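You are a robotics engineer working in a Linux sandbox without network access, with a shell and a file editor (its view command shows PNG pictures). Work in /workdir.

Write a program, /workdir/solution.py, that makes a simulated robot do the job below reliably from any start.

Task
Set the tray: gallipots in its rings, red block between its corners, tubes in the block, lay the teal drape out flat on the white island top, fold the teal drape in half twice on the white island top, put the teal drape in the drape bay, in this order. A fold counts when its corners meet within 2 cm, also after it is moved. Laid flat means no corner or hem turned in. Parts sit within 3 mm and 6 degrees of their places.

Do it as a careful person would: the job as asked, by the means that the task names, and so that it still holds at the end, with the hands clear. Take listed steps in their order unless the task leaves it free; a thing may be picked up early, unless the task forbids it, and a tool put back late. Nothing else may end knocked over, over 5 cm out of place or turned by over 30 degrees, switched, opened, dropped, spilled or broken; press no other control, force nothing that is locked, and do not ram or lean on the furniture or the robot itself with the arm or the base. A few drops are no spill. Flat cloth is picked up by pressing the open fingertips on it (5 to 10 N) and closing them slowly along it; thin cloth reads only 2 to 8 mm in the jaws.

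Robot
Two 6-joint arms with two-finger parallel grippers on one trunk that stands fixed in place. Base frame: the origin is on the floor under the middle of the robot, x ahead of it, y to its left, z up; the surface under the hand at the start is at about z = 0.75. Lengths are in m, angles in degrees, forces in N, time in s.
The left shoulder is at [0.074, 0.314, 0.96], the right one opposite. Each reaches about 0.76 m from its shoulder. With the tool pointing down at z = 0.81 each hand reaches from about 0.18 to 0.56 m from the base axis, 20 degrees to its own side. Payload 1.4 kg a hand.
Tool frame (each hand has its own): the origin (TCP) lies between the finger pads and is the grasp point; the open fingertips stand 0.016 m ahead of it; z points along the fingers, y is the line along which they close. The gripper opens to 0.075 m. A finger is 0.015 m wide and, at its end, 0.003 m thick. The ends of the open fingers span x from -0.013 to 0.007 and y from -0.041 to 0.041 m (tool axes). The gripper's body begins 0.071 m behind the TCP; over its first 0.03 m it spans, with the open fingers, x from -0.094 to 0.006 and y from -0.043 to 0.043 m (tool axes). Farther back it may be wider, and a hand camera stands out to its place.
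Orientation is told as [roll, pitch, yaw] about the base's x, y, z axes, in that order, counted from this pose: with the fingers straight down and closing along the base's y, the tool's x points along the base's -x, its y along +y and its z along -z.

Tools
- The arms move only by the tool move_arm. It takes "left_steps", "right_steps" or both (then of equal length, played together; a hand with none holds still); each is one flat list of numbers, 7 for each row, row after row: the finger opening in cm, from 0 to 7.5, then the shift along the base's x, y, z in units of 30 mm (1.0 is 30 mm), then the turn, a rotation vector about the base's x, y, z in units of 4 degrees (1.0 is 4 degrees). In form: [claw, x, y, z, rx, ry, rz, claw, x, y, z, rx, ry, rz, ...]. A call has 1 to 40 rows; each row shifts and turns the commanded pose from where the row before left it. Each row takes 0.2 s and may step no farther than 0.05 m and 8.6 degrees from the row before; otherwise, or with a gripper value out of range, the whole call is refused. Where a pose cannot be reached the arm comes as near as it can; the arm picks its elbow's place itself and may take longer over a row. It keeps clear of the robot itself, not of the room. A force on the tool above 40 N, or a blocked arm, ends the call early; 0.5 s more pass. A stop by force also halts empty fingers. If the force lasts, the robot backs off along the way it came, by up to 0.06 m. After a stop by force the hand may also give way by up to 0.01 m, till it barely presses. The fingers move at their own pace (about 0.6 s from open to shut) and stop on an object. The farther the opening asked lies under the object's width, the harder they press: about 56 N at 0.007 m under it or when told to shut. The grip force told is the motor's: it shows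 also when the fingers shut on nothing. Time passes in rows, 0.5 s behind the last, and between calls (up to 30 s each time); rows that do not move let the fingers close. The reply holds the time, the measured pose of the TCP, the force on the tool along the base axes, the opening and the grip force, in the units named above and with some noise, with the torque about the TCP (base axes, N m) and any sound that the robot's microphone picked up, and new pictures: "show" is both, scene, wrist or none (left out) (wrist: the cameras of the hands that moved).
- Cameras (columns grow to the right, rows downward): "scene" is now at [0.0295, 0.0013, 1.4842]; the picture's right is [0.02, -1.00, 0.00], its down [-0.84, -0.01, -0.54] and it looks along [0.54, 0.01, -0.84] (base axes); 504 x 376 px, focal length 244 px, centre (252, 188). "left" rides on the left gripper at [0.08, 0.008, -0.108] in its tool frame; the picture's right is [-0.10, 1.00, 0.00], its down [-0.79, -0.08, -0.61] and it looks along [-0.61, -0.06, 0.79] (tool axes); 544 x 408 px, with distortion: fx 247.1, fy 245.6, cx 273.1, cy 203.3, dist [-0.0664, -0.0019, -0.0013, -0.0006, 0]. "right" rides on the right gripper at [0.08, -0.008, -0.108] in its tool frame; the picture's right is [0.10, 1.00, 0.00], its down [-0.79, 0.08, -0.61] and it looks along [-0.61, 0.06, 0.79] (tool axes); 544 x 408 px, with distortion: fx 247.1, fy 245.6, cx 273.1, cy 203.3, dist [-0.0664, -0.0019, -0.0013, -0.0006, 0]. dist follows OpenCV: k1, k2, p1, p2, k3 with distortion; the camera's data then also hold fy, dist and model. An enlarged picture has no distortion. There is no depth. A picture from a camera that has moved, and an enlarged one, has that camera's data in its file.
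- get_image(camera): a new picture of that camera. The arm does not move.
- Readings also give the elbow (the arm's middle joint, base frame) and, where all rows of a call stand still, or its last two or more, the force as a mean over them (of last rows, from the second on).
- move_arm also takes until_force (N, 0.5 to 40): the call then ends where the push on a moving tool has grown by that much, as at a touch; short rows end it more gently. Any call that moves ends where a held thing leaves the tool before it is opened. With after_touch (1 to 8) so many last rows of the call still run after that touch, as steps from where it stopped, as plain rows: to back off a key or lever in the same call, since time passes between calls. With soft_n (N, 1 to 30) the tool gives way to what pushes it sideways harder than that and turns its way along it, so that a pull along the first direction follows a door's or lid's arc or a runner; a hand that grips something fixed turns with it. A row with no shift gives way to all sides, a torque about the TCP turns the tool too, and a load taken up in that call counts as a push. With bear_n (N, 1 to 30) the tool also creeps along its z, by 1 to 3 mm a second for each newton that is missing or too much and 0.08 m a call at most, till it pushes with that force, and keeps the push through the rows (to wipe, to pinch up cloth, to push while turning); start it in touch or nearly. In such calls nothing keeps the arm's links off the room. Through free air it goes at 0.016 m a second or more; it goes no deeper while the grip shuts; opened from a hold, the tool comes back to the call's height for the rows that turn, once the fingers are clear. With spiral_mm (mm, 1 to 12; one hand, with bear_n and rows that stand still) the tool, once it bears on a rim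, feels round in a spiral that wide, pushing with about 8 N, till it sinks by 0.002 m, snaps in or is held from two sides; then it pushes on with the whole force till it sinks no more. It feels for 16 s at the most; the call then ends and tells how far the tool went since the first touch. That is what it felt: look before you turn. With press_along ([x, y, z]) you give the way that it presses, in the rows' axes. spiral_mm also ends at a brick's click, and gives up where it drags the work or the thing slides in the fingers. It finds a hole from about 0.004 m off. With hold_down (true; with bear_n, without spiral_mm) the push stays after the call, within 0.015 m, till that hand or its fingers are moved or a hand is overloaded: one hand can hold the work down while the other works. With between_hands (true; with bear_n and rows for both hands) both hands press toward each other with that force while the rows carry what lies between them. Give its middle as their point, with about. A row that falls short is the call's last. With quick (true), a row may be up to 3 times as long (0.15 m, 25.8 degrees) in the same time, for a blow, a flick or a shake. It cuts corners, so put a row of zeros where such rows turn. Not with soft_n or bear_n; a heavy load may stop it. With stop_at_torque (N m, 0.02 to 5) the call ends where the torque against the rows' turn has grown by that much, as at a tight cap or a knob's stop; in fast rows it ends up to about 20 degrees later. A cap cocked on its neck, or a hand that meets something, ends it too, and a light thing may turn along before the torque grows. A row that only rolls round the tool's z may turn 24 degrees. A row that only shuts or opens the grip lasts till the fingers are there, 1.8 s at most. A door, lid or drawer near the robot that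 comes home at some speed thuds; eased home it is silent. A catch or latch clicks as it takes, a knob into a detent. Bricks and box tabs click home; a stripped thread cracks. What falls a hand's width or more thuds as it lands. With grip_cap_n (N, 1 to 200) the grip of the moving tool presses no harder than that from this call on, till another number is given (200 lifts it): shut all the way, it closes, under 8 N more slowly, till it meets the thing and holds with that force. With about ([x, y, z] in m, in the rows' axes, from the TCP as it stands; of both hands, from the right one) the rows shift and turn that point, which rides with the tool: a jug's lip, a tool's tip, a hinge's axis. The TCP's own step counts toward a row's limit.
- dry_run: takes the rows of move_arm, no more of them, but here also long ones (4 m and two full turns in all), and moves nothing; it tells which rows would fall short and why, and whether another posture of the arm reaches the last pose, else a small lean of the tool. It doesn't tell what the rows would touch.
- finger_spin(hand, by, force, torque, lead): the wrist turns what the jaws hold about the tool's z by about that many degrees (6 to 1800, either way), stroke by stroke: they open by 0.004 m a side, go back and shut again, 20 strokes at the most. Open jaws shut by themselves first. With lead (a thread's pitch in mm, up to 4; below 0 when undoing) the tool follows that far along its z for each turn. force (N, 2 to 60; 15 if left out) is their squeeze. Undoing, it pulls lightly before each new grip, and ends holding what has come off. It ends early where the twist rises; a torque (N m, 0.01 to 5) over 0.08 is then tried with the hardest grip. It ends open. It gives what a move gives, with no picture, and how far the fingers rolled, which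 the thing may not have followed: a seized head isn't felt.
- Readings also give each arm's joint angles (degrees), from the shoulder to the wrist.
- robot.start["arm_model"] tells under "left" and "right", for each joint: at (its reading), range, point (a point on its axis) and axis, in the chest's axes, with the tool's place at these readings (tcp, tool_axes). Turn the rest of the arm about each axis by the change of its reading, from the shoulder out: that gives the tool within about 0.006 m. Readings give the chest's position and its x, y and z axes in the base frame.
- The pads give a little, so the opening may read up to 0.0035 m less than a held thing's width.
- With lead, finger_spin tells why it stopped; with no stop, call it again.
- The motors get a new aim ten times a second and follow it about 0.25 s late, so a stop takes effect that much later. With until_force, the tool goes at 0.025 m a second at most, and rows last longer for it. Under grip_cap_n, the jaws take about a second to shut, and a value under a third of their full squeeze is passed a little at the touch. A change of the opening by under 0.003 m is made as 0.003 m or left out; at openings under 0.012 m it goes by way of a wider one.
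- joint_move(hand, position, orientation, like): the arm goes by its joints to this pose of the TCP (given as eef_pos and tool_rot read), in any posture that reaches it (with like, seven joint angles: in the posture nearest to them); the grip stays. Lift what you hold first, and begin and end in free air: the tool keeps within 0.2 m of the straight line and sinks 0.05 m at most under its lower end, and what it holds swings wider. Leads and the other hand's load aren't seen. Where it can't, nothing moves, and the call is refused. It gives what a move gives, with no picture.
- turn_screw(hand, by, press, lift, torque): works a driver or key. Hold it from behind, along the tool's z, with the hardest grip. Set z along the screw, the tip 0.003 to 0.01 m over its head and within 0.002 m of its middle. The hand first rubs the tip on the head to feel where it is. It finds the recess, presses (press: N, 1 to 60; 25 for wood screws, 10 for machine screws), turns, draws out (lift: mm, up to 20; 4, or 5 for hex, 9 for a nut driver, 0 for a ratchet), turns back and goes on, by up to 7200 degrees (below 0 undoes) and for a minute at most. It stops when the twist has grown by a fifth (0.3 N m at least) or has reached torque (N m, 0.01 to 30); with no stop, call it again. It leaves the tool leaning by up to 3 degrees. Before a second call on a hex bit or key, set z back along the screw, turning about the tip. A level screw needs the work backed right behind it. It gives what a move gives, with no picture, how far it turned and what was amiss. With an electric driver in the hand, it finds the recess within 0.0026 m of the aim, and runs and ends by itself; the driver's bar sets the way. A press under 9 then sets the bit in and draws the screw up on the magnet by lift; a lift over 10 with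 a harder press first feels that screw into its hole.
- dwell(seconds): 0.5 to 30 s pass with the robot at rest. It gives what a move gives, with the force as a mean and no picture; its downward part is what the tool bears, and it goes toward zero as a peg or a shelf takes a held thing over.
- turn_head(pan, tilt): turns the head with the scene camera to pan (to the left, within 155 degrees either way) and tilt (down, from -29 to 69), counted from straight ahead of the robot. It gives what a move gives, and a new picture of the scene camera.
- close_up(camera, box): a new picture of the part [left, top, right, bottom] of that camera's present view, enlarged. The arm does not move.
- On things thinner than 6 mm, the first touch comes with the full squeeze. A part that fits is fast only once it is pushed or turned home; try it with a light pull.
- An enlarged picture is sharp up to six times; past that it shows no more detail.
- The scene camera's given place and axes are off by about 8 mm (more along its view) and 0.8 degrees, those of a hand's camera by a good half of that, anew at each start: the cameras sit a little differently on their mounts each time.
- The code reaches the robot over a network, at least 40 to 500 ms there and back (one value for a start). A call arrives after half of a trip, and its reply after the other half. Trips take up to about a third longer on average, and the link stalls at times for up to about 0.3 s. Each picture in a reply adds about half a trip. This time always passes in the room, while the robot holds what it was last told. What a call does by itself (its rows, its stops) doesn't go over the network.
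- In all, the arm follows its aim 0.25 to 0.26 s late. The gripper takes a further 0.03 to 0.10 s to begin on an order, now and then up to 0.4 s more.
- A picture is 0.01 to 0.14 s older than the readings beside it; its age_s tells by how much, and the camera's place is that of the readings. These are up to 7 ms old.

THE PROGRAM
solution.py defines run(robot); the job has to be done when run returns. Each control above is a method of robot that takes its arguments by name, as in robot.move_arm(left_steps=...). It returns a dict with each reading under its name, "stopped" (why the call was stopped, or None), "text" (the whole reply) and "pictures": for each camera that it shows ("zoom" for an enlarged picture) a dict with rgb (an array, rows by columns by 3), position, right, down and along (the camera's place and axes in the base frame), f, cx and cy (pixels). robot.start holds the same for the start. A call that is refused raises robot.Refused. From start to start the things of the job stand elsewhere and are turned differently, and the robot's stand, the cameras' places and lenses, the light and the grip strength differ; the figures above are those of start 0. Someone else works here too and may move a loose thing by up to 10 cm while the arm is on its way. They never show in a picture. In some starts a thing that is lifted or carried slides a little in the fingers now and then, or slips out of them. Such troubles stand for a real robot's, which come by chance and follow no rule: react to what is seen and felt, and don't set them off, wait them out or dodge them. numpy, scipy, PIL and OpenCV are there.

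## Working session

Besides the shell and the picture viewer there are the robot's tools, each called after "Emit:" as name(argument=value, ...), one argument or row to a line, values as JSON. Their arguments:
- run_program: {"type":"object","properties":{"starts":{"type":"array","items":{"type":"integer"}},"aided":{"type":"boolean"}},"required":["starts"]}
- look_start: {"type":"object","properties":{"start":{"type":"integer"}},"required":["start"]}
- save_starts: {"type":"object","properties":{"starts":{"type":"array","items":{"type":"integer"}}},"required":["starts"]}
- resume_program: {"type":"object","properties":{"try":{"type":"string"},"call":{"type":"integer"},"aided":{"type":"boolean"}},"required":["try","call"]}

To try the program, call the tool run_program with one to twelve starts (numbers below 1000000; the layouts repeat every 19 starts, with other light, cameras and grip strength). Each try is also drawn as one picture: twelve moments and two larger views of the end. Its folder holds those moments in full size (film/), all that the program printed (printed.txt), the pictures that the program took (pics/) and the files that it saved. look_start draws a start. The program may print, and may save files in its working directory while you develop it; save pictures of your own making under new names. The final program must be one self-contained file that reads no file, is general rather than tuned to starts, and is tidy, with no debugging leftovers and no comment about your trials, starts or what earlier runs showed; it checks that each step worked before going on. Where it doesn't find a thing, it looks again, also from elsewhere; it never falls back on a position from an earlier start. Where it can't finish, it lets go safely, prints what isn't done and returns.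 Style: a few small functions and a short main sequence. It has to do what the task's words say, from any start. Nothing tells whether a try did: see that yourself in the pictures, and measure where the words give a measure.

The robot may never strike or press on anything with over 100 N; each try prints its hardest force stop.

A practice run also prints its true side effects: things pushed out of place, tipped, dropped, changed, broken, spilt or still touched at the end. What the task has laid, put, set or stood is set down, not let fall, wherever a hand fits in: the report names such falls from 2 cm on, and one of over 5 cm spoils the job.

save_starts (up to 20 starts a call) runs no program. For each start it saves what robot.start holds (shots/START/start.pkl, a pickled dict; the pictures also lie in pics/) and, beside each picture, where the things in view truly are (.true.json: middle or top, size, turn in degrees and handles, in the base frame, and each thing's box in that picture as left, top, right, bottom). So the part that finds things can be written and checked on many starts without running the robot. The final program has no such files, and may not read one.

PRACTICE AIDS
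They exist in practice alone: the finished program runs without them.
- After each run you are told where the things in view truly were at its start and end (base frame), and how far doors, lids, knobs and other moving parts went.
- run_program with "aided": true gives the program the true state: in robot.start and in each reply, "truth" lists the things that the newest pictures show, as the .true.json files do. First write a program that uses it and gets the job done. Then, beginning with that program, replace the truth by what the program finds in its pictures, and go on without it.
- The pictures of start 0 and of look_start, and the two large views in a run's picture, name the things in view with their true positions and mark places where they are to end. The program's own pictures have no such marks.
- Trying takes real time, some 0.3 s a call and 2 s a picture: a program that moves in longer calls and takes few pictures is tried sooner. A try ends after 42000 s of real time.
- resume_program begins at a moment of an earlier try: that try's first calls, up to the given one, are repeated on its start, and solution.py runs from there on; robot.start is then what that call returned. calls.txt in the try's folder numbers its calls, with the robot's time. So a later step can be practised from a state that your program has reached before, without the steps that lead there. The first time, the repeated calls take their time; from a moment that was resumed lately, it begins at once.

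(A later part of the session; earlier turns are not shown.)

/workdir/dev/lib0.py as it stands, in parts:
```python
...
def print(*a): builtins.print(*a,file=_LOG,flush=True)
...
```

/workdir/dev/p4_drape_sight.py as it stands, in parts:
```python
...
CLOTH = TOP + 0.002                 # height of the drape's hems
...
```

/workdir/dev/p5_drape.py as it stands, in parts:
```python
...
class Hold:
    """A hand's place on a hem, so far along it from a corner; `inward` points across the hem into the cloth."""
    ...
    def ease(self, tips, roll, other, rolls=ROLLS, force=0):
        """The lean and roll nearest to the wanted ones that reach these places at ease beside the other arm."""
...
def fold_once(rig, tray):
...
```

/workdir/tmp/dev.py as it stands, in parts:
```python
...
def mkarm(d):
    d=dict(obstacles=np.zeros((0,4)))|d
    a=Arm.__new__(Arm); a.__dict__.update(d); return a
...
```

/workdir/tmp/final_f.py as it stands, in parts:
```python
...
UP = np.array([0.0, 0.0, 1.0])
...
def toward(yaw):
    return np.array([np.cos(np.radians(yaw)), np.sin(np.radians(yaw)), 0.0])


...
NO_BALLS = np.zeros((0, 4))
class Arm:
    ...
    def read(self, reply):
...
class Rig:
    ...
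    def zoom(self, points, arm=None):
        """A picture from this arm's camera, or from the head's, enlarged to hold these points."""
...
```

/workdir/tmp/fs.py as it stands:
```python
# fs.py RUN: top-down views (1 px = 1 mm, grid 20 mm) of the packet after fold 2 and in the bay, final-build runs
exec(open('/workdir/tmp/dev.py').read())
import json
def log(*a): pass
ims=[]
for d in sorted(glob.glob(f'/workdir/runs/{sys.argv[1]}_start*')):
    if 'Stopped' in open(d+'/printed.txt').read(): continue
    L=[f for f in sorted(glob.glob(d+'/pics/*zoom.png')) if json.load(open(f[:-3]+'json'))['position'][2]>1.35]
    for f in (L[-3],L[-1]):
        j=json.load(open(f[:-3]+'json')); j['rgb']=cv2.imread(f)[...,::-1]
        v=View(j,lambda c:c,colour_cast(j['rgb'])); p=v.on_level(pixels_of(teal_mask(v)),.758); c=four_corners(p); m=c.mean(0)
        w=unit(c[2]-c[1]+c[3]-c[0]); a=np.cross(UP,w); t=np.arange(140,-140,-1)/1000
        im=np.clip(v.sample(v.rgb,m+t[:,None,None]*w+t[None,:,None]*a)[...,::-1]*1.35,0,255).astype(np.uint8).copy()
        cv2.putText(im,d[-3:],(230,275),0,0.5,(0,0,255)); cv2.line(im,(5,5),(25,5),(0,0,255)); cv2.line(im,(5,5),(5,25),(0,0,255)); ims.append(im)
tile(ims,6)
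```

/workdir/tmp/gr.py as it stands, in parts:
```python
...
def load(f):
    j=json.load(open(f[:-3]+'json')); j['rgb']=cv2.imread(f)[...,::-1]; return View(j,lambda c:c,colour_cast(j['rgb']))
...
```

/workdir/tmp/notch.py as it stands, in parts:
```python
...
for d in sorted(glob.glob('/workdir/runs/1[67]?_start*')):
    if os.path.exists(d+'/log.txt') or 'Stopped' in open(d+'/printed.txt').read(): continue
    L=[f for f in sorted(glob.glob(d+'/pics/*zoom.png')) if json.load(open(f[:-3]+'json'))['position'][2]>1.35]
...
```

```bash
cd /workdir && python3 tmp/fs.py 171; cat dev/dbg.py
```

```text
# ---- development only
import builtins, pickle, time, sys
np.set_printoptions(precision=4,suppress=True,linewidth=200)
_LOG=open("log.txt","w")
def log(*a):
    if a[0] is not None: builtins.print(*a,file=_LOG,flush=True)
QUALITY=[]
def quality(spare): QUALITY[:] = np.round(spare).astype(int).tolist()
TRUTH={}
_call=Rig.call
_N=[0]
_T=[time.process_time()]
def call(self,tool,**kw):
    cpu=time.process_time()-_T[0]
    r=_call(self,tool,**kw); _N[0]+=1; _T[0]=time.process_time()
    if r.get('truth'):
        names={t['name'] for t in r['truth']}
        for n in names: TRUTH[n]=[t for t in r['truth'] if t['name']==n]
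    s=f"#{_N[0]} {tool} t={r.get('time')}"+(f" cpu={cpu:.1f}" if cpu>1 else '')
    for a in self.arms:
        if a.side+'_steps' in kw:
            e=''
            if hasattr(a,'goal'): e='err '+str(((a.forward(a.angles)[0]-a.forward(a.goal)[0])[:3,3]*1000).round(1))+str(np.degrees(a.angles-a.goal).round(1))
            s+=f" | {a.side[0]} n={len(kw[a.side+'_steps'])//7} at {a.point} {e} F{a.force} w={a.width} g={r[a.side+'_grasp_force']}"
    s+=' '+str({k:v for k,v in kw.items() if not k.endswith('_steps')} or '')
    extra=[l for l in r['text'].split('\n') if not l.startswith(('time','left_','right_','chest','head','left joints','right joints')) and 'times; it has' not in l]
    log(s,*extra)
    return r
Rig.call=call
_view=Rig.view
VIEWS=[]
def view(self,picture,arm=None):
    v=_view(self,picture,arm); v.n=_N[0]
    pickle.dump(dict(n=_N[0],picture={k:x for k,x in picture.items()},pose=v.pose,side=arm and arm.side,tool=arm.pose if arm else None,width=arm.width if arm else None,arms=[a.pose for a in self.arms],state=[{k:x for k,x in a.__dict__.items()} for a in self.arms],head=self.head_errors,cast=self.casts[arm.side if arm else 'scene'],truth=dict(TRUTH)),open(f'view_{_N[0]:03d}.pkl','wb'))
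    return v
Rig.view=view
def dump(rig,name,**extra):
    pickle.dump(dict(arms=[{k:v for k,v in a.__dict__.items()} for a in rig.arms],head=rig.head_errors,casts=rig.casts,eyes=[(rig.eyes[a][0].pose,rig.eyes[a][0].lens,rig.eyes[a][0].dist,rig.eyes[a][0].size,rig.eyes[a][1]) for a in rig.arms],n=_N[0],**extra),open(name+'.pkl','wb'))
    log('DUMP',name,'at call',_N[0])
def drape_truth(rig):
    t=TRUTH.get('teal drape')
    if t: log('DRAPE',{k:v for k,v in t[0].items() if k not in('name','corners')}); return np.array(t[0]['own_corners'])

def restore(robot):
    import base64
    sts=[pickle.loads(base64.b64decode(x)) for x in STATE]
    st=min(sts,key=lambda st:sum(np.abs(np.radians(robot.start[d['side']+'_joint angles'])[JOINTS]-d['angles']).sum() for d in st['arms'])+abs(st['time']-robot.start['time'])*(0.01 if st['time'] else 0))
    rig=Rig.__new__(Rig); rig.robot=robot; rig.arms=[]
    for d in st['arms']:
        a=Arm.__new__(Arm); a.obstacles=np.zeros((0,4)); a.__dict__.update(d); rig.arms.append(a)
    rig.left,rig.right=rig.arms; rig.head_errors=st['head']; _N[0]=st['n']
    rig.casts=st.get('casts') or {c:np.ones(3) for c in('scene','left','right')}
    rig.eyes={}
    for a,e in zip(rig.arms,st.get('eyes',[None,None])):
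        if e is None: rig.eyes[a]=(rig.look(a),a.pose); continue
        v=View.__new__(View); v.pose,v.lens,v.dist,v.size=e[:4]; rig.eyes[a]=(v,e[4])
    rig.look()
    return rig,st
def corners(rig=None):
    if not TRUTH: return np.zeros((4,3))
    if rig: rig.look()
    t=TRUTH['teal drape'][0]; c=np.array(t['own_corners'])
    log('DRAPE',(c[:,:3]*1000).round().astype(int).tolist(),{k:v for k,v in t.items() if k not in('name','corners','own_corners','box','centre','size')})
    return c
def snap(rig,pts=None):
    c=corners(rig) if pts is None else pts
    m=np.array(TRUTH['teal drape'][0]['centre']); pts=np.vstack([c,m])
    return rig.zoom(np.vstack([pts+[0.06,0.06,0],pts-[0.06,0.06,0]]))

_clear=Rig.clearance
def clearance(self,aims):
    c=_clear(self,aims)
    if c<0.03: log('NOTE key clearance',round(c,3))
    for a,L in aims.items():
        ob=min(ball_gap(a.hull(q+a.offsets),a.obstacles[a.obstacles[:,2]>TOP+0.015]) for q in L)
        if ob<0.004: log('NOTE key obstacle',a.side[0],round(ob,3),_N[0]+1)
    return c
Rig.clearance=clearance
def again(rig,hold,free):
    v=rig.look(hold.arm); log('PEEKF',v.n)
    c=sight_corner(teal_outline(v), free[hold], hold.along, -hold.inward, 0.03)
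    return None if c is None else mm((c-free[hold])[:2])
```

View /workdir/tmp/m.png

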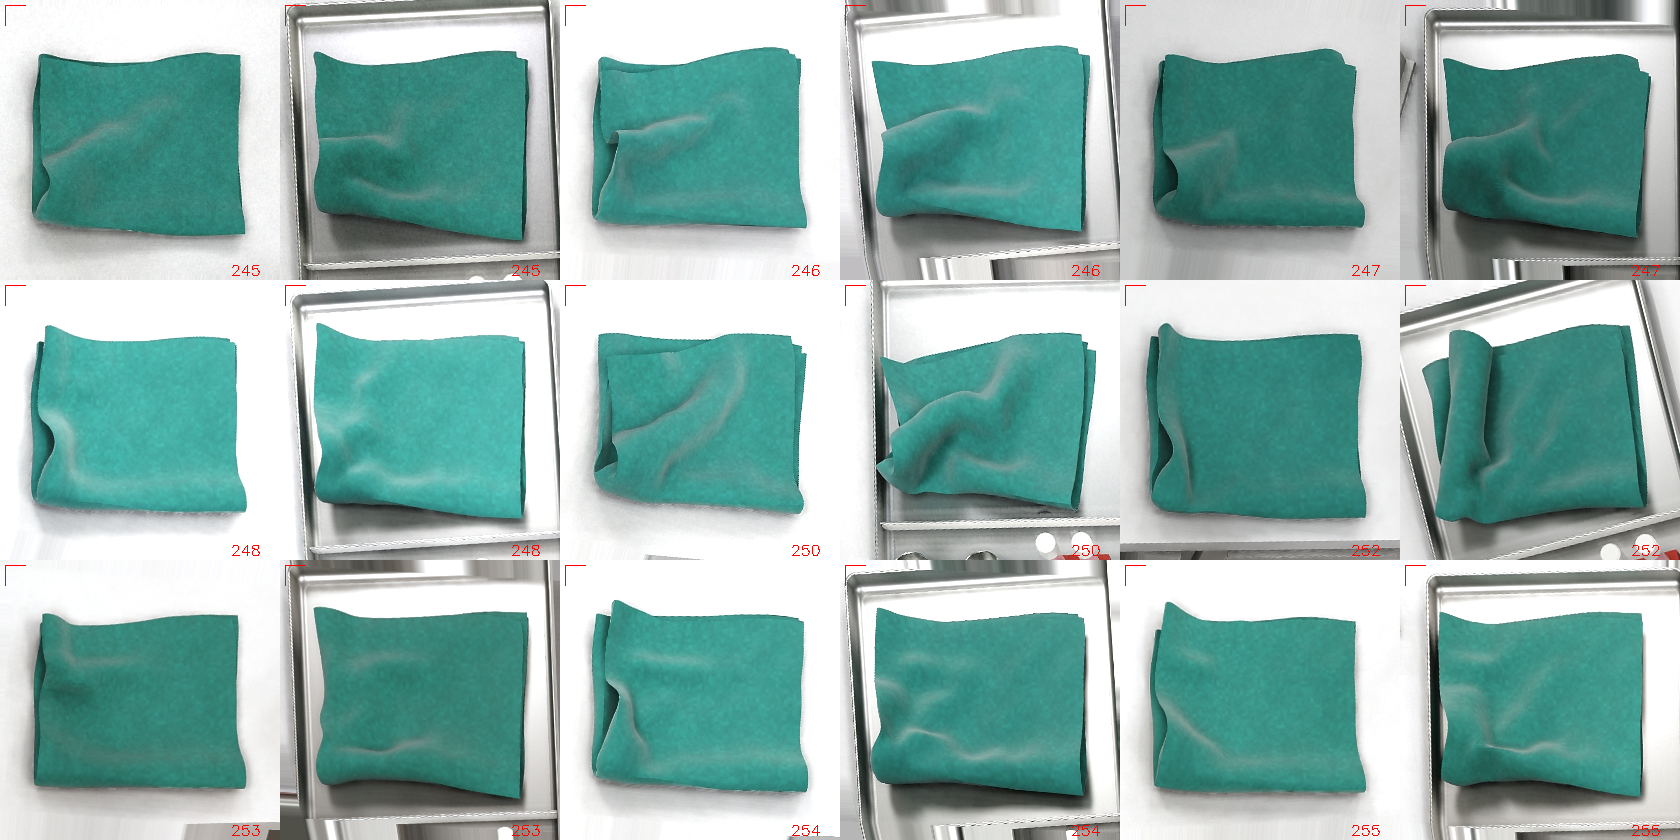

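```bash
cd /workdir && python3 - <<'E'
import cv2,numpy as np,glob,json
def tile(ims,cols,out='/workdir/tmp/m.png'):
    h=max(i.shape[0] for i in ims); w=max(i.shape[1] for i in ims); rows=-(-len(ims)//cols)
    M=np.zeros((rows*h,cols*w,3),np.uint8)
    for k,im in enumerate(ims):
        r,c=divmod(k,cols); M[r*h:r*h+im.shape[0],c*w:c*w+im.shape[1]]=im
    cv2.imwrite(out,M)
d='runs/171_start249/pics/'
ims=[]
for n in('312_left','315_left','318_left'):
    a=cv2.imread(d+n+'.png')[70:230,190:370]; ims.append(cv2.resize(np.clip(a*1.6,0,255).astype(np.uint8),None,fx=2.4,fy=2.4))
for n in('328_zoom','336_zoom'):
    a=cv2.imread(d+n+'.png'); print(a.shape); h,w=a.shape[:2]; a=a[int(h*.15):int(h*.55),:int(w*.34)]; ims.append(cv2.resize(np.clip(a*1.5,0,255).astype(np.uint8),(432,384)))
tile(ims,3)
E
grep -c "key lip" runs/1[456]?_start*/log.txt | grep -v ":0" | tr '\n' ' '; ls runs/1[456]?_start*/log.txt | wc -l; grep -H -A3 "key lip" runs/1[456]?_start*/log.txt | grep "NOTE key \[" | sed 's/runs\///; s/\/log.txt//'; for r in $(grep -l "key lip" runs/1[456]?_start*/log.txt); do echo -n "$r "; grep "NOTE fold_once" $r; done
```

```text
(376, 504, 3)
(376, 504, 3)
runs/140_start152/log.txt:1 runs/140_start154/log.txt:1 runs/140_start158/log.txt:1 runs/140_start160/log.txt:1 runs/144_start157/log.txt:1 runs/144_start163/log.txt:1 runs/144_start164/log.txt:1 runs/148_start174/log.txt:1 runs/149_start179/log.txt:1 runs/156_start182/log.txt:1 runs/157_start186/log.txt:1 runs/157_start188/log.txt:1 runs/160_start164/log.txt:1 runs/160_start173/log.txt:1 runs/160_start179/log.txt:1 runs/161_start181/log.txt:1 runs/161_start193/log.txt:1 runs/162_start151/log.txt:1 runs/162_start160/log.txt:1 runs/162_start168/log.txt:1 runs/164_start164/log.txt:1 runs/164_start187/log.txt:1 runs/164_start193/log.txt:1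 runs/164_start203/log.txt:1 runs/166_start203/log.txt:1 runs/166_start209/log.txt:1 runs/166_start211/log.txt:1 runs/166_start213/log.txt:1 runs/166_start214/log.txt:1 runs/166_start215/log.txt:1 runs/166_start216/log.txt:1 runs/166_start218/log.txt:1 runs/169_start231/log.txt:2 141
140_start152-NOTE key [[-57, -19, 32], [3, 13, 16]] max 68
140_start154-NOTE key [[-62, -25, 35], [9, 12, 11]] max 75
140_start158-NOTE key [[-65, -23, 38], [9, 13, 11]] max 78
140_start160-NOTE key [[-55, -27, 37], [6, 13, 18]] max 71
144_start157-NOTE key [[-72, -19, 24], [13, 21, 13]] max 78
144_start163-NOTE key [[-60, -32, 31], [9, 9, 11]] max 74
144_start164-NOTE key [[-60, -23, 37], [5, 10, 14]] max 74
148_start174-NOTE key [[-55, -16, 34], [8, 15, 12]] max 66
149_start179-NOTE key [[-54, -19, 34], [15, 17, 11]] max 66
156_start182-NOTE key [[-59, -28, 30], [7, 10, 13]] max 71
157_start186-NOTE key [[-61, -27, 26], [-3, 15, 19]] max 71
157_start188-NOTE key [[-54, -23, 35], [10, 13, 13]] max 68
160_start164-NOTE key [[-65, -27, 31], [5, 11, 13]] max 76
160_start173-NOTE key [[-48, -20, 44], [9, 12, 16]] max 68
160_start179-NOTE key [[-55, -25, 33], [11, 13, 13]] max 68
161_start181-NOTE key [[-50, -33, 36], [6, 17, 15]] max 69
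161_start193-NOTE key [[-69, -26, 33], [-8, 18, 22]] max 80
162_start151-NOTE key [[-58, -28, 36], [3, 12, 17]] max 73
162_start160-NOTE key [[-61, -21, 37], [9, 16, 15]] max 74
162_start168-NOTE key [[-58, -32, 33], [8, 14, 10]] max 74
164_start164-NOTE key [[-66, -22, 37], [0, 12, 18]] max 78
164_start187-NOTE key [[-60, -31, 32], [5, 15, 15]] max 74
164_start193-NOTE key [[-68, -23, 33], [-1, 13, 16]] max 79
164_start203-NOTE key [[-61, -31, 33], [5, 12, 16]] max 75
166_start203-NOTE key [[-60, -31, 34], [7, 13, 11]] max 75
166_start209-NOTE key [[-56, -33, 35], [4, 11, 14]] max 73
166_start211-NOTE key [[-44, -18, 13], [7, 13, 15]] max 49
166_start213-NOTE key [[-10, 1, 20], [7, 10, 13]] max 22
166_start214-NOTE key [[-67, -25, 31], [-1, 15, 16]] max 77
166_start215-NOTE key [[-66, -18, 36], [10, 15, 11]] max 77
166_start216-NOTE key [[-56, -28, 33], [8, 13, 15]] max 70
166_start218-NOTE key [[-71, -22, 14], [6, 10, 15]] max 75
169_start231-NOTE key [[2, 3, 1], [64, 1, -18]] max 66
169_start231-NOTE key [[1, 3, 1], [75, -1, -11]] max 75
runs/140_start152/log.txt NOTE fold_once [[2, 1, 12], [3, 13, 16]] max 20
runs/140_start154/log.txt NOTE fold_once [[5, -5, 7], [10, 12, 11]] max 19
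runs/140_start158/log.txt NOTE fold_once [[-10, -7, 18], [10, 13, 11]] max 21
runs/140_start160/log.txt NOTE fold_once [[3, -17, 9], [5, 13, 18]] max 22
runs/144_start157/log.txt NOTE fold_once [[10, -9, 3], [13, 22, 13]] max 28
runs/144_start163/log.txt NOTE fold_once [[-12, -14, 15], [10, 8, 11]] max 23
runs/144_start164/log.txt NOTE fold_once [[-6, -9, 18], [6, 10, 14]] max 21
runs/148_start174/log.txt NOTE fold_once [[-3, 8, 7], [8, 15, 12]] max 20
runs/149_start179/log.txt NOTE fold_once [[6, -7, 14], [15, 16, 11]] max 24
runs/156_start182/log.txt NOTE fold_once [[5, -6, 15], [8, 10, 13]] max 18
runs/157_start186/log.txt NOTE fold_once [[-6, -8, 17], [-3, 15, 19]] max 24
runs/157_start188/log.txt NOTE fold_once [[6, -2, 10], [10, 12, 13]] max 20
runs/160_start164/log.txt NOTE fold_once [[-4, -8, 16], [5, 11, 14]] max 18
runs/160_start173/log.txt NOTE fold_once [[5, -2, 14], [9, 12, 15]] max 21
runs/160_start179/log.txt NOTE fold_once [[0, -5, 17], [10, 13, 13]] max 20
runs/161_start181/log.txt NOTE fold_once [[-17, -14, 20], [9, 16, 14]] max 29
runs/161_start193/log.txt NOTE fold_once [[-7, -1, 11], [-8, 18, 22]] max 29
runs/162_start151/log.txt NOTE fold_once [[-9, -10, 19], [2, 12, 17]] max 23
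runs/162_start160/log.txt NOTE fold_once [[-5, -2, 18], [10, 15, 15]] max 23
runs/162_start168/log.txt NOTE fold_once [[4, -12, 18], [8, 13, 11]] max 22
runs/164_start164/log.txt NOTE fold_once [[-13, -7, 23], [1, 11, 17]] max 27
runs/164_start187/log.txt NOTE fold_once [[-3, -6, 18], [6, 15, 15]] max 22
runs/164_start193/log.txt NOTE fold_once [[-9, -3, 17], [-1, 13, 16]] max 20
runs/164_start203/log.txt NOTE fold_once [[-3, -11, 17], [5, 12, 16]] max 20
runs/166_start203/log.txt NOTE fold_once [[0, -8, 15], [8, 13, 11]] max 18
runs/166_start209/log.txt NOTE fold_once [[5, -10, 11], [4, 10, 14]] max 17
runs/166_start211/log.txt NOTE fold_once [[-7, -8, 17], [8, 13, 15]] max 21
runs/166_start213/log.txt NOTE fold_once [[2, 3, 6], [9, 9, 13]] max 18
runs/166_start214/log.txt NOTE fold_once [[-7, -9, 18], [-1, 15, 15]] max 21
runs/166_start215/log.txt NOTE fold_once [[4, -7, 12], [10, 15, 11]] max 21
runs/166_start216/log.txt NOTE fold_once [[8, -5, 9], [8, 13, 15]] max 21
runs/166_start218/log.txt NOTE fold_once [[2, -10, 17], [6, 10, 15]] max 19
runs/169_start231/log.txt 
```

View /workdir/tmp/m.png

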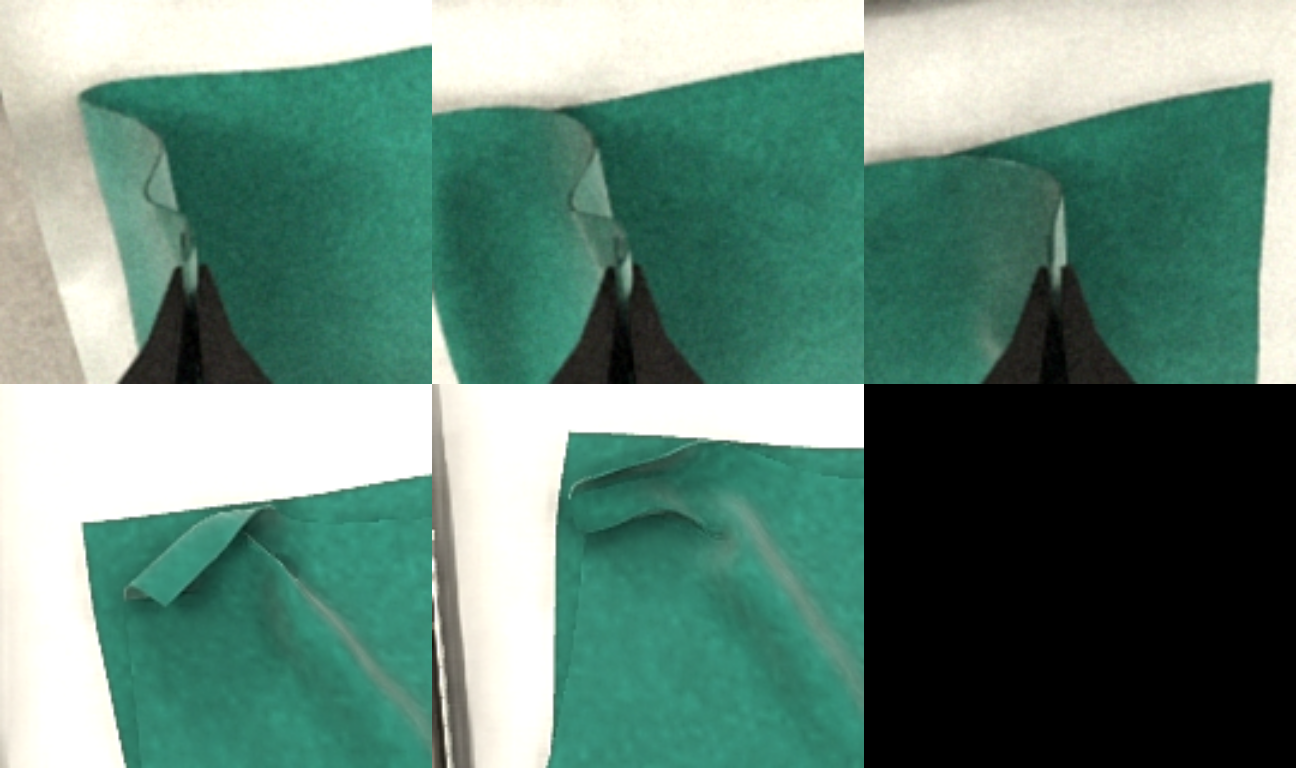

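```bash
cd /workdir && cat > tmp/frc.py <<'E'
import re,glob,numpy as np
R=[]
for f in sorted(glob.glob('/workdir/runs/16[0-9]_start*/log.txt')):
    stage='start'; L=open(f).read().split('\n')
    for i,l in enumerate(L):
        m=re.match(r'DUMP (\w+)',l)
        if m: stage=m.group(1)
        for m in re.finditer(r'\| (\w) n=(\d+) at \[([^\]]*)\] .*? F\[([^\]]*)\] w=([\d.]+)',l):
            F=np.array(m.group(4).split(),float); p=np.array(m.group(3).split(),float)
            if np.linalg.norm(F)>17: R.append((round(np.linalg.norm(F)),f[14:26],stage,l.split()[0],m.group(1),(p*1000).round().astype(int).tolist(),F.tolist(),m.group(5)))
R.sort(reverse=True); print(len(R))
for r in R[:25]: print(*r)
E
python3 tmp/frc.py; grep -h -i "stop" runs/1[56]?_start*/log.txt | cut -c1-260 | head
cat > tmp/fl.py <<'E'
exec(open('/workdir/tmp/dev.py').read())
def log(*a): pass
st=pickle.load(open('/workdir/runs/166_start211/fold_once.pkl','rb'))
arms=[mkarm(d) for d in st['arms']]
for hd in (-13,0,10):
  print('heading',hd)
  for x in np.arange(0.54,0.33,-0.03):
    row=''
    for y in np.arange(0.06,-0.43,-0.02):
        ok=[]
        for arm in arms:
            way=toward(hd); spot=np.array([x,y,CLOTH]); h=Hold(arm,spot,np.cross(way,UP),0,way)
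            try: h.ease([spot,spot+way*0.06],1.1,NO_BALLS,[1.1],7); ok.append(1)
            except Failed: ok.append(0)
        row+='.LRB'[ok[0]+2*ok[1]]+('|' if abs(y+0.08)<1e-6 else '')
    print(round(x,2),row)
E
python3 tmp/fl.py
```

```text
17
21 160_start151 fold_again #216 r [423, -175, 784] [-3.2, -0.7, 20.6] 0.0123
19 164_start203 turned #152 r [446, -196, 790] [-14.6, -1.1, 12.5] 0.0746
19 161_start173 fold_again #423 l [494, -75, 761] [-8.9, 7.0, 14.8] 0.0704
18 166_start214 set_tubes #36 r [311, -351, 765] [-4.4, 0.5, 17.6] 0.0046
18 164_start197 fold_again #228 l [525, 19, 761] [-6.1, 3.5, 16.2] 0.0702
18 162_start151 turned #197 r [437, -285, 786] [3.3, -3.3, 17.1] 0.0025
18 161_start191 fold_again #383 l [475, -29, 759] [-7.1, 4.2, 16.4] 0.0702
18 161_start181 turned #364 l [441, -238, 792] [-9.1, 11.8, 10.0] 0.075
18 160_start181 turned #166 l [426, -263, 792] [-10.0, 11.4, 9.4] 0.0748
17 166_start216 lay_flat #64 r [292, -295, 764] [-3.9, -0.2, 16.6] 0.0446
17 166_start205 turned #139 r [365, -327, 791] [-7.0, -0.2, 15.6] 0.0742
17 162_start151 fold_again #243 l [493, -32, 760] [-5.7, 5.6, 15.5] 0.0703
17 161_start179 fold_again #396 l [479, -31, 760] [-5.5, 3.7, 15.8] 0.0701
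17 161_start164 fold_again #393 l [484, 21, 761] [-2.8, -0.1, 17.1] 0.0692
17 161_start151 fold_again #449 r [429, -192, 784] [-1.8, 0.2, 17.4] 0.0122
17 160_start179 fold_again #228 l [487, -24, 759] [-6.5, 2.1, 16.1] 0.0701
17 160_start151 fold_again #227 l [506, -35, 761] [-7.7, 7.9, 13.0] 0.0702
#336 move_arm t=586.7 | l n=8 at [ 0.4965 -0.0224  0.7653] err [ 5.4 -0.7  3.3][-0.1 -0.4  1.  -2.6  0.5 -0. ] F[-0.1  0.6  0.1] w=0.0214 g=0.3  stopped in row 6 (left hand): the held thing left the tool; the commanded pose is now the measured one
#95 move_arm t=143.9 | l n=3 at [0.4242 0.3739 0.8038] err [-2.1  0.5 -1.1][-0.1  0.3 -0.2  0.6  0.1  0. ] F[-2.5  0.1  0.6] w=0.0059 g=0.1  stopped in row 3 (left hand): the held thing left the tool; the commanded pose is now the measured one
#108 move_arm t=152.9 | l n=4 at [0.4654 0.4269 0.8027] err [-0.5  0.2 -1. ][ 0.   0.5 -0.5  0.5  0.1 -0.3] F[ 1.   0.2 -1.6] w=0.0453 g=0.1  stopped in row 4 (left hand): the held thing left the tool; the commanded pose is now the measured one
#413 move_arm t=666.6 | l n=8 at [0.4825 0.0236 0.7665] err [ 3.  -2.2  3.8][ 0.  -0.2 -0.  -0.8 -0.  -0.2] F[-0.2 -0.1 -0.2] w=0.0378 g=0.0  stopped in row 4 (left hand): the held thing left the tool; the commanded pose is now the measured one
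#289 move_arm t=412.9 | l n=7 at [ 0.4312 -0.1244  0.7667] err [ 2.4 -2.7  2.9][ 0.  -0.4  0.4 -1.2  0.1  0.1] F[-0.3 -1.5 -0.6] w=0.0252 g=0.0  stopped in row 5 (left hand): the held thing left the tool; the commanded pose is now the measured one
#398 move_arm t=573.5 | l n=8 at [ 0.4848 -0.0195  0.7657] err [ 3.3 -1.4  2.8][-0.  -0.2  0.1 -1.   0.1 -0.1] F[-0.1  0.8 -0.3] w=0.0284 g=0.2  stopped in row 5 (left hand): the held thing left the tool; the commanded pose is now the measured one
#316 move_arm t=508.9 | l n=7 at [ 0.4287 -0.1271  0.7656] err [ 3.8 -2.   1.7][-0.1  0.1 -0.2 -0.7  0.2 -0.2] F[-0.1 -0.7 -0.5] w=0.0222 g=0.2  stopped in row 5 (left hand): the held thing left the tool; the commanded pose is now the measured one
#429 move_arm t=697.9 | l n=8 at [ 0.4658 -0.0403  0.7652] err [ 2.5 -1.4  3.3][-0.1 -0.5  1.3 -2.6 -0.3  0. ] F[ 0.1  0.8 -1.2] w=0.0136 g=0.1  stopped in row 7 (left hand): the held thing left the tool; the commanded pose is now the measured one
#315 move_arm t=450.3 | l n=7 at [ 0.4306 -0.1098  0.768 ] err [ 0.7 -5.1  4.8][-0.  -0.7  0.8 -1.8 -1.   0.1] F[-1.2  1.1  0. ] w=0.0224 g=0.0  stopped in row 5 (left hand): the held thing left the tool; the commanded pose is now the measured one
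#309 move_arm t=432.0 | l n=7 at [ 0.4437 -0.1143  0.7657] err [ 1.6 -1.8  1.7][-0.1 -0.3  0.6 -1.1 -0.3  0.1] F[ 1.6 -0.6 -0.1] w=0.0162 g=0.4  stopped in row 6 (left hand): the held thing left the tool; the commanded pose is now the measured one
heading -13
0.54 ........|...RRRRRRRRR.....
0.51 ........|...RRRRRRRRRRRRRR
0.48 LLL.....|...RRRRRRRRRRRRRR
0.45 LLLLLLL.|...RRRRRRRRRRRRRR
0.42 LLLLLLLL|L...RRRRRRRRRRRRR
0.39 LLLLLLLL|LLL.RRRRRRRRRRRRR
0.36 LLLLLLLL|LLLLBRRRRRRRRRRRR
0.33 .LLLLLLL|LLLLBBBRRRRRRRRRR
heading 0
0.54 ........|.................
0.51 LLLL..RR|RRRRRRRRRRRRRRRRR
0.48 LLLLLLBB|RRRRRRRRRRRRRRRRR
0.45 LLLLLLLB|BRRRRRRRRRRRRRRRR
0.42 LLLLLLLB|BBBRRRRRRRRRRRRRR
0.39 LLLLLLLB|BBBBBBRRRRRRRRRRR
0.36 .LLLLLLL|BBBBBBBRRRRRRRRRR
0.33 .LLLLLLL|BBBBBBBBBRRRRRRRR
heading 10
0.54 LLLL....|..........RRRRRRR
0.51 LLLLLLLL|.RRRRRRRRRRRRRRRR
0.48 LLBBBBBB|BRRRRRRRRRRRRRRRR
0.45 LLBBBBBB|BBBRRRRRRRRRRRRRR
0.42 LLLBBBBB|BBBBBBRRRRRRRRRRR
0.39 LLLLBBBB|BBBBBBBRRRRRRRRRR
0.36 LLLLBBBB|BBBBBBBBBRRRRRRRR
0.33 .LLLLBBB|BBBBBBBBBBRRRRRRR
```

```bash
cd /workdir && cat > tmp/du.py <<'E'
import glob,sys
for d in sorted(glob.glob('/workdir/runs/17[01]_start*')):
    L=[l.split() for l in open(d+'/calls.txt') if l[0].isdigit()]
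    t=[float(l[1]) for l in L]; k=[l[3] for l in L]
    idx=[i for i in range(len(L)-8) if k[i]=='get_image' and k[i-1]=='move_arm' and k[i-2]=='move_arm' and k[i-3]==k[i-4]=='get_image' and k[i+1]=='move_arm' and k[i-6]=='close_up']
    if idx: i=idx[-1]; print(d[-3:],len(idx),[(round(t[j]-t[j-1],1) if k[j]=='move_arm' else k[j][0]) for j in range(i+1,i+10)])
E
python3 tmp/du.py; python3 - <<'E'
L=[l.split() for l in open('/workdir/runs/171_start251/calls.txt') if l[0].isdigit()]
t=[float(l[1]) for l in L]; k=[l[3] for l in L]
print(' '.join((f'{j+1}:' if j%10==9 else '')+(str(round(t[j]-t[j-1],1)) if k[j]=='move_arm' else k[j][0]) for j in range(285,400)))
E
head -3 runs/171_start251/calls.txt; grep -v "^[0-9]* [0-9.]* s [a-z_]*$" runs/171_start251/calls.txt
```

```text
232 1 [1.1, 1.0, 1.6, 3.2, 5.8, 6.5, 't', 'c', 't']
233 1 [6.8, 3.6, 5.9, 6.5, 't', 'c', 't', 'c', 't']
234 1 [1.1, 0.8, 1.4, 3.2, 5.6, 6.1, 't', 'c', 't']
235 1 [1.0, 1.2, 1.2, 3.3, 5.7, 6.1, 't', 'c', 't']
236 1 [1.4, 1.1, 2.1, 3.5, 5.9, 6.3, 't', 'c', 't']
237 1 [0.9, 1.4, 3.5, 5.6, 6.5, 't', 'c', 't', 'c']
238 1 [0.9, 0.9, 6.0, 3.2, 5.6, 6.4, 't', 'c', 't']
239 1 [1.1, 1.0, 2.4, 3.5, 5.7, 6.5, 't', 'c', 't']
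240 2 [1.3, 1.1, 6.3, 3.2, 5.9, 6.3, 't', 'c', 't']
241 1 [1.0, 1.2, 6.9, 3.1, 5.7, 6.4, 't', 'c', 't']
242 3 [1.1, 1.3, 10.7, 3.6, 6.0, 6.2, 't', 'c', 't']
243 1 [1.0, 1.0, 6.0, 4.9, 5.8, 6.5, 't', 'c', 't']
245 1 [0.9, 0.9, 1.4, 3.2, 5.6, 6.4, 't', 'c', 't']
246 1 [1.1, 1.2, 10.7, 3.4, 5.7, 6.3, 't', 'c', 't']
247 1 [1.1, 1.0, 1.3, 3.3, 5.7, 6.2, 't', 'c', 't']
248 2 [0.9, 0.9, 6.0, 3.1, 5.6, 6.3, 't', 'c', 't']
250 1 [1.1, 0.9, 1.5, 3.6, 5.9, 6.2, 't', 'c', 't']
251 1 [1.2, 1.1, 1.7, 2.1, 1.5, 5.8, 1.7, 6.4, 't']
252 1 [1.1, 1.1, 6.1, 3.1, 5.6, 6.4, 't', 'c', 't']
253 1 [1.0, 0.9, 6.0, 3.2, 5.9, 6.2, 't', 'c', 't']
254 1 [1.0, 1.0, 6.9, 3.3, 5.8, 6.3, 't', 'c', 't']
255 1 [1.4, 1.3, 1.7, 3.6, 6.0, 6.7, 't', 'c', 't']
t c t c 290:6.3 1.1 2.2 5.3 1.2 2.1 5.9 1.8 3.3 7.0 300:t c 3.9 1.1 2.2 5.1 1.6 4.2 t c 310:3.9 1.1 2.1 1.2 1.5 3.4 t c t c 320:6.7 g 1.6 2.3 2.6 1.4 2.7 1.0 t c 330:6.8 1.1 2.1 g 3.6 g 1.7 2.3 g 2.8 340:1.2 2.4 2.8 1.5 1.9 6.8 0.9 t c 6.8 350:1.1 2.2 g 3.6 g 2.1 2.3 g 2.4 1.1 360:2.5 3.4 1.1 2.2 1.6 1.1 2.1 0.9 2.2 1.3 370:4.6 g g 1.7 g g c 1.4 g g 380:c 1.4 g g 2.1 1.1 g 1.2 1.1 1.7 390:2.1 1.5 5.8 1.7 6.4 t c 3.3 1.1 2.1 400:0.9
1 3.6 s move_arm
2 4.8 s turn_head
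3 5.3 s close_up
```

```bash
cd /workdir && for r in 166_start203 166_start209 166_start211 166_start213 166_start216; do grep -B4 "PEEKZ" -B6 runs/$r/log.txt | grep "^#" | head -2 | cut -c1-420; grep "PEEKR" -B1 runs/$r/log.txt | tail -2 | head -1; done
```

```text
#217 move_arm t=416.8 | l n=2 at [ 0.4001 -0.138   0.7801] err [-0.2  0.9 -2.4][-0.   0.2  0.1 -0.1  0.   0.1] F[ 0.4 -0.6  0.2] w=0.0403 g=0.0 | r n=2 at [ 0.4165 -0.2917  0.7779] err [ 7.9 -1.4 -0.7][ 0.1  0.  -0.7 -1.2  0.2  0.4] F[-2.6  0.7  0.6] w=0.0395 g=0.1 
#218 move_arm t=420.1 | l n=10 at [ 0.4279 -0.1392  0.8563] err [-0.6  0.5  2. ][ 0.  -0.3  0.2  0.1 -0.  -0.1] F[ 2.3 -1.2 -2. ] w=0.0403 g=0.0 | r n=10 at [ 0.444  -0.2943  0.85  ] err [-0.3 -0.8 -1.7][-0.1 -0.   0.4 -0.4  0.1 -0.4] F[ 0.   0.1 -0.8] w=0.0395 g=0.1 
#216 get_image t=None {'camera': 'right'} taken
#215 move_arm t=408.2 | l n=2 at [ 0.3987 -0.1387  0.779 ] err [-2.9  7.6 -3.3][-0.3  0.3 -0.2  1.9 -0.1 -0.1] F[-1.7  2.5  1.9] w=0.0405 g=0.1 | r n=2 at [ 0.422  -0.3081  0.7776] err [-0.5 -3.4 -1.3][-0.3  0.1  0.  -0.1  0.5 -0.1] F[-0.5  0.6 -0.1] w=0.0395 g=0.0 
#216 move_arm t=411.6 | l n=10 at [ 0.4202 -0.1278  0.8475] err [-6.6 12.6 -6.5][-0.3 -0.2  1.1  2.3  0.   0.4] F[ 0.8 -1.  -1.8] w=0.0405 g=0.0 | r n=10 at [ 0.4494 -0.3156  0.8481] err [-0.  -5.4 -3.5][-0.5  0.   0.4 -0.8  0.8  0.1] F[-1.5  0.9 -1.8] w=0.0395 g=0.0 
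#214 get_image t=None {'camera': 'right'} taken
#227 move_arm t=424.6 | l n=2 at [ 0.3893 -0.1153  0.7839] err [-3.   3.1  1.6][-0.  -0.2  0.1  1.1 -0.2  0.2] F[-1.5  1.3 -1. ] w=0.0403 g=0.0 | r n=2 at [ 0.4155 -0.2735  0.7793] err [1.3 0.6 0.4][-0.1  0.  -0.1 -0.1 -0.4 -0. ] F[ 3.   0.1 -0.5] w=0.0406 g=0.1 
#228 move_arm t=427.9 | l n=10 at [ 0.4129 -0.1131  0.8525] err [-3.2  4.  -1.8][-0.1  0.4 -0.6  1.7 -0.2  0.1] F[ 0.5  0.2 -2. ] w=0.0403 g=0.1 | r n=10 at [ 0.4469 -0.2775  0.8502] err [ 3.7 -2.  -1.5][-0.2  0.5 -0.7 -0.3  0.1  0.1] F[ 4.2 -0.4  0.1] w=0.0406 g=0.1 
#226 get_image t=None {'camera': 'right'} taken
#216 move_arm t=360.8 | l n=2 at [ 0.3953 -0.1543  0.7796] err [-5.   7.7 -2.8][-0.2 -0.4  0.9  1.5 -0.6 -0.2] F[-0.4  1.1  0.8] w=0.0394 g=0.1 | r n=2 at [ 0.4302 -0.317   0.7787] err [ 1.5  0.3 -0.7][-0.   0.   0.  -0.4 -0.3  0. ] F[ 0.1  0.1 -0.1] w=0.0394 g=0.1 
#217 move_arm t=364.2 | l n=10 at [ 0.4153 -0.1401  0.8436] err [ -7.6  15.  -10.5][-0.3  0.4  0.2  3.8 -0.2 -0.2] F[-0.5  0.7 -2.9] w=0.0394 g=0.0 | r n=10 at [ 0.4649 -0.3251  0.8488] err [ 7.1 -7.1 -2.9][-0.4  0.5 -0.7 -1.4  1.   0.2] F[ 3.5 -1.3 -0.1] w=0.0394 g=0.1 
#215 get_image t=None {'camera': 'right'} taken
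#224 move_arm t=436.0 | l n=2 at [ 0.3841 -0.1047  0.7831] err [-1.2  1.4  0.5][ 0.1  0.2 -0.5  1.   0.2  0.2] F[-1.3  1.3 -0.2] w=0.0406 g=0.1 | r n=2 at [ 0.416  -0.2637  0.7767] err [-0.5 -0.4 -1.6][-0.   0.1  0.2 -0.4  0.1  0.4] F[ 0.4  0.7 -0.4] w=0.0396 g=0.1 
#225 move_arm t=439.6 | l n=10 at [ 0.4116 -0.1017  0.8564] err [-1.   4.7  1.7][-0.2  0.2 -0.9  1.8  0.3  0. ] F[-3.8  4.6 -2.4] w=0.0406 g=0.2 | r n=10 at [ 0.4439 -0.2676  0.8501] err [ 0.3 -2.2 -1.2][-0.2  0.3 -0.2  0.   0.2  0.1] F[-0.6  1.1 -0.8] w=0.0396 g=0.1 
#223 get_image t=None {'camera': 'right'} taken
```

```bash
cd /workdir && cat > tmp/du2.py <<'E'
import re,glob,numpy as np
for f in sorted(glob.glob('/workdir/runs/16[246]_start*/log.txt')):
    L=open(f).read().split('\n')
    z=[i for i,l in enumerate(L) if l.startswith('PEEKZ')]
    if not z: continue
    M=[l for l in L[:z[-1]] if ' move_arm ' in l][-7:]
    t=[float(re.search(r't=([\d.]+)',l).group(1)) for l in M]
    errs=[re.findall(r'\| (\w) n=\d+ at \[[^\]]*\] err (\[[^\]]*\])',l) for l in M[2:5]]
    e=[[(s,np.round(np.array(v[1:-1].split(),float)).astype(int).tolist()) for s,v in x] for x in errs]
    print(f[14:26],np.diff(t).round(1)[:4],e,''.join(re.findall(r'NOTE fold_again (.*)',open(f).read()))[-22:])
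E
python3 tmp/du2.py | sed "s/[(')]//g"
```

```text
162_start145 [1.2 0.8 1.8 3.1] [[r, [1, 0, 0]], [l, [1, -1, 0], r, [0, 0, 1]], [l, [1, 0, 2], r, [1, 0, -1]]] 3], [-1, 0, 5]] max 15
162_start151 [1.1 1.  1.4 3.2] [[l, [-2, 3, -4], r, [4, -1, -2]], [l, [0, 4, -3], r, [3, 0, -2]], [l, [0, 0, 0], r, [-6, 0, -3]]] , [-7, -3, 16]] max 17
162_start157 [1.6 1.  3.1 3.3] [[r, [2, -1, -2]], [l, [1, 0, -1], r, [1, 0, 0]], [l, [0, 2, -2], r, [3, 0, 2]]] ], [-4, -2, 4]] max 12
162_start160 [1.2 1.4 2.6 3.4] [[l, [0, -1, 0]], [l, [-3, 4, -4], r, [-1, -1, 1]], [l, [-3, 4, -8], r, [1, -3, 0]]] ], [-2, 10, 5]] max 17
162_start164 [1.4 1.1 2.6 3.3] [[l, [2, 0, -1], r, [0, -1, 0]], [l, [1, 1, -2], r, [0, -1, 0]], [l, [0, 4, -4], r, [1, -2, -1]]]  3], [0, -5, 4]] max 8
162_start168 [ 1.9  1.2 12.8  3.5] [[l, [2, -3, 3], r, [1, 0, 3]], [l, [-5, 6, -5], r, [3, -2, 0]], [l, [-7, 11, -7], r, [1, -4, -1]]] 0], [12, 4, 3]] max 24
162_start173 [1.3 1.  2.5 3.3] [[l, [0, -1, 1]], [l, [0, -1, 0], r, [-1, 1, 0]], [l, [-1, -2, 1], r, [-2, -2, 0]]] , 3], [3, 5, 4]] max 9
162_start181 [1.9 1.1 3.1 3.4] [[l, [0, -2, 0], r, [-2, 1, -2]], [l, [-3, 3, -2], r, [-2, 0, -2]], [l, [-1, 2, -2], r, [2, 1, 3]]]  3], [0, 7, 7]] max 12
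162_start187 [1.1 0.9 1.7 3.1] [[l, [2, -5, 3]], [l, [-1, 0, 2], r, [2, -1, 2]], [l, [-1, 7, -3], r, [3, -2, 2]]] 3], [7, 10, 5]] max 13
162_start188 [1.1 0.9 2.  3.1] [[l, [2, 0, 2], r, [0, 0, 2]], [l, [1, 1, 2], r, [0, 0, 2]], [l, [3, 3, -5], r, [0, 0, 0]]] 2], [9, 13, 4]] max 18
162_start191 [1.6 1.2 2.9 3.3] [[l, [2, -1, -2], r, [2, 1, 2]], [l, [-2, 3, -5], r, [2, 2, 2]], [l, [0, 3, -5], r, [0, -1, 0]]] 6], [6, 12, 7]] max 15
162_start193 [1.1 0.8 1.9 3. ] [[l, [3, 0, 3], r, [2, 0, 1]], [l, [3, 1, 3], r, [2, 0, 1]], [l, [0, 3, -2], r, [-2, 1, -1]]]  2], [1, 5, 4]] max 10
164_start151 [1.  0.9 6.2 3.2] [[l, [-1, 0, 0]], [l, [-2, 2, -2], r, [-1, -1, -1]], [l, [1, 0, 0], r, [-2, 0, 0]]]  2], [1, -5, 5]] max 8
164_start164 [1.5 1.  2.6 3.2] [[l, [-1, 0, -1], r, [2, 0, -1]], [l, [-2, 2, -3], r, [5, -1, 0]], [l, [-2, 3, -8], r, [-1, 0, -2]]]  2], [-3, 1, 7]] max 9
164_start168 [1.9 1.2 8.2 3.5] [[l, [3, -6, 2], r, [0, 2, 0]], [l, [-5, 7, -1], r, [1, -2, -1]], [l, [-7, 15, -6], r, [3, -2, 2]]]  3], [2, -7, 4]] max 8
164_start187 [2.4 1.2 1.6 3.2] [[l, [1, 0, 0], r, [1, 0, 0]], [l, [0, 2, -2], r, [1, 0, 0]], [l, [-3, 1, -6], r, [2, -2, 0]]] ], [-3, -9, 5]] max 10
164_start193 [1.1 0.9 1.7 5.3] [[l, [-2, -1, 0], r, [-3, 3, 1]], [l, [-5, 3, 2], r, [-1, -1, 2]], [l, [-4, 3, -6], r, [6, -2, 1]]] , [-14, -1, 6]] max 15
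164_start197 [1.5 0.9 2.4 3.4] [[l, [3, -7, 3], r, [0, 4, 1]], [l, [-5, 5, -4], r, [2, 0, 1]], [l, [-6, 9, -7], r, [4, -5, 0]]] 2], [8, 19, 5]] max 21
164_start199 [1.1 1.  2.  3.4] [[l, [2, -5, 3], r, [-3, 3, -1]], [l, [1, 0, 2], r, [-3, -2, -2]], [l, [1, 8, -3], r, [-1, -4, -1]]] , 2], [6, 4, 5]] max 8
164_start201 [1.7 1.  3.3 3.4] [[l, [3, -2, 1]], [l, [3, -3, 0], r, [1, 1, 2]], [l, [2, 1, -2], r, [-2, 0, 1]]] 2], [-1, -4, 6]] max 7
164_start203 [1.4 1.2 2.9 3.2] [[l, [1, -1, 2], r, [1, -2, 1]], [l, [-1, 1, -2], r, [1, -1, 1]], [l, [-2, -2, -4], r, [-2, 0, 2]]]  [-13, -13, 5]] max 19
164_start204 [1.  0.9 1.8 3.5] [[r, [-1, 2, -1]], [l, [2, 2, 1], r, [-1, -2, -2]], [l, [1, 3, -3], r, [3, -2, 0]]]  3], [2, 6, 6]] max 11
164_start205 [1.1 0.9 1.6 3.5] [[l, [-2, 0, -2], r, [1, 0, 0]], [l, [0, -1, 0], r, [1, 0, 0]], [l, [-4, 2, -6], r, [-1, 1, -2]]] 3], [4, 13, 6]] max 17
164_start207 [1.9 1.2 3.4 3.5] [[l, [4, 2, 0]], [l, [6, 0, 4], r, [-1, 0, 1]], [l, [3, 3, -3], r, [0, 0, 2]]]  3], [1, -6, 5]] max 9
166_start203 [ 1.4  1.  12.7  3.3] [[l, [0, 0, -2], r, [6, -1, 1]], [l, [0, 1, -2], r, [8, -1, -1]], [l, [-1, 0, 2], r, [0, -1, -2]]] 1], [2, -3, 4]] max 13
166_start205 [1.1 1.1 2.1 3.9] [[l, [1, -4, 3], r, [-4, 3, -1]], [l, [3, -13, 7], r, [-1, -5, -5]], [l, [-5, 35, -18], r, [6, -8, 0]]] 3], [-2, 6, 5]] max 10
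166_start208 [1.1 0.9 6.5 3.2] [[l, [4, -5, 3], r, [-1, 1, 0]], [l, [-6, 5, -1], r, [4, -3, 1]], [l, [-7, 8, -8], r, [4, -3, -1]]]  2], [4, 6, 9]] max 18
166_start209 [1.5 1.1 7.2 3.4] [[l, [3, -4, 3], r, [0, 2, 0]], [l, [-3, 8, -3], r, [0, -3, -1]], [l, [-7, 13, -6], r, [0, -5, -4]]] ], [10, 1, 10]] max 25
166_start211 [1.3 1.1 2.3 3.3] [[l, [2, -2, 1], r, [1, 0, 0]], [l, [-3, 3, 2], r, [1, 1, 0]], [l, [-3, 4, -2], r, [4, -2, -2]]]  1], [5, 2, 5]] max 17
166_start213 [1.2 1.1 1.7 3.4] [[l, [4, -6, 4], r, [-1, 4, 2]], [l, [-5, 8, -3], r, [2, 0, -1]], [l, [-8, 15, -10], r, [7, -7, -3]]]  3], [4, 9, 5]] max 12
166_start214 [1.2 1.  2.2 3.1] [[l, [1, -1, 3], r, [0, -1, 0]], [l, [1, -1, 3], r, [-2, -1, 0]], [l, [-3, 2, -6], r, [1, -1, 2]]] ], [-9, -8, 4]] max 12
166_start215 [1.6 1.1 7.6 3.4] [[l, [2, -2, 0]], [l, [-3, 4, -5], r, [0, -1, -2]], [l, [-1, 5, -5], r, [1, -2, -2]]] , 2], [1, 4, 5]] max 7
166_start216 [1.6 1.1 7.7 3.6] [[l, [3, -4, 1], r, [-1, 0, 0]], [l, [-1, 1, 0], r, [0, 0, -2]], [l, [-1, 5, 2], r, [0, -2, -1]]]  2], [-3, 1, 5]] max 9
166_start217 [2.2 1.5 4.3 3.7] [[l, [2, -5, 2], r, [-2, 4, 0]], [l, [-5, 13, -6], r, [1, -2, -3]], [l, [-7, 13, -8], r, [4, -5, -2]]]  2], [0, 1, 5]] max 10
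166_start218 [1.7 1.1 3.1 3.6] [[l, [3, -3, 3], r, [0, 3, 1]], [l, [-4, 9, 0], r, [1, -1, -2]], [l, [-7, 9, -4], r, [0, -3, -3]]] ], [-6, -3, 5]] max 10
```

```bash
cd /workdir && grep -n "TRAY_RIM =\|^BAY\|^RINGS\|^CORNERS\|^MARK_HEIGHT" dev/p2_calib.py; python3 - <<'E'
import cv2,numpy as np,glob,json
def tile(ims,cols,out='/workdir/tmp/m.png'):
    h=max(i.shape[0] for i in ims); w=max(i.shape[1] for i in ims); rows=-(-len(ims)//cols)
    M=np.zeros((rows*h,cols*w,3),np.uint8)
    for k,im in enumerate(ims):
        r,c=divmod(k,cols); M[r*h:r*h+im.shape[0],c*w:c*w+im.shape[1]]=im
    cv2.imwrite(out,M)
d='runs/171_start244/pics/'
ims=[cv2.imread(d+n+'.png') for n in('180_zoom','190_zoom','210_zoom','196_zoom')]
L=sorted(glob.glob('runs/165_start210/pics/*zoom.png')); ims+=[cv2.imread(f) for f in (L[-4],L[-2])]
tile(ims,3)
E
```

```text
58:RINGS = np.array([[0, 0.0894, 0], [0, 0.0194, 0]])
59:CORNERS = np.array([0, -0.0738, 0])
60:MARK_HEIGHT = 0.006
61:BAY = np.array([0.186, 0, 0])
62:BAY_HALF = 0.12
63:TRAY_RIM = np.array([[-0.057, 0.13, 0.016], [-0.057, -0.13, 0.016], [0.313, -0.13, 0.016], [0.313, 0.13, 0.016]])
```

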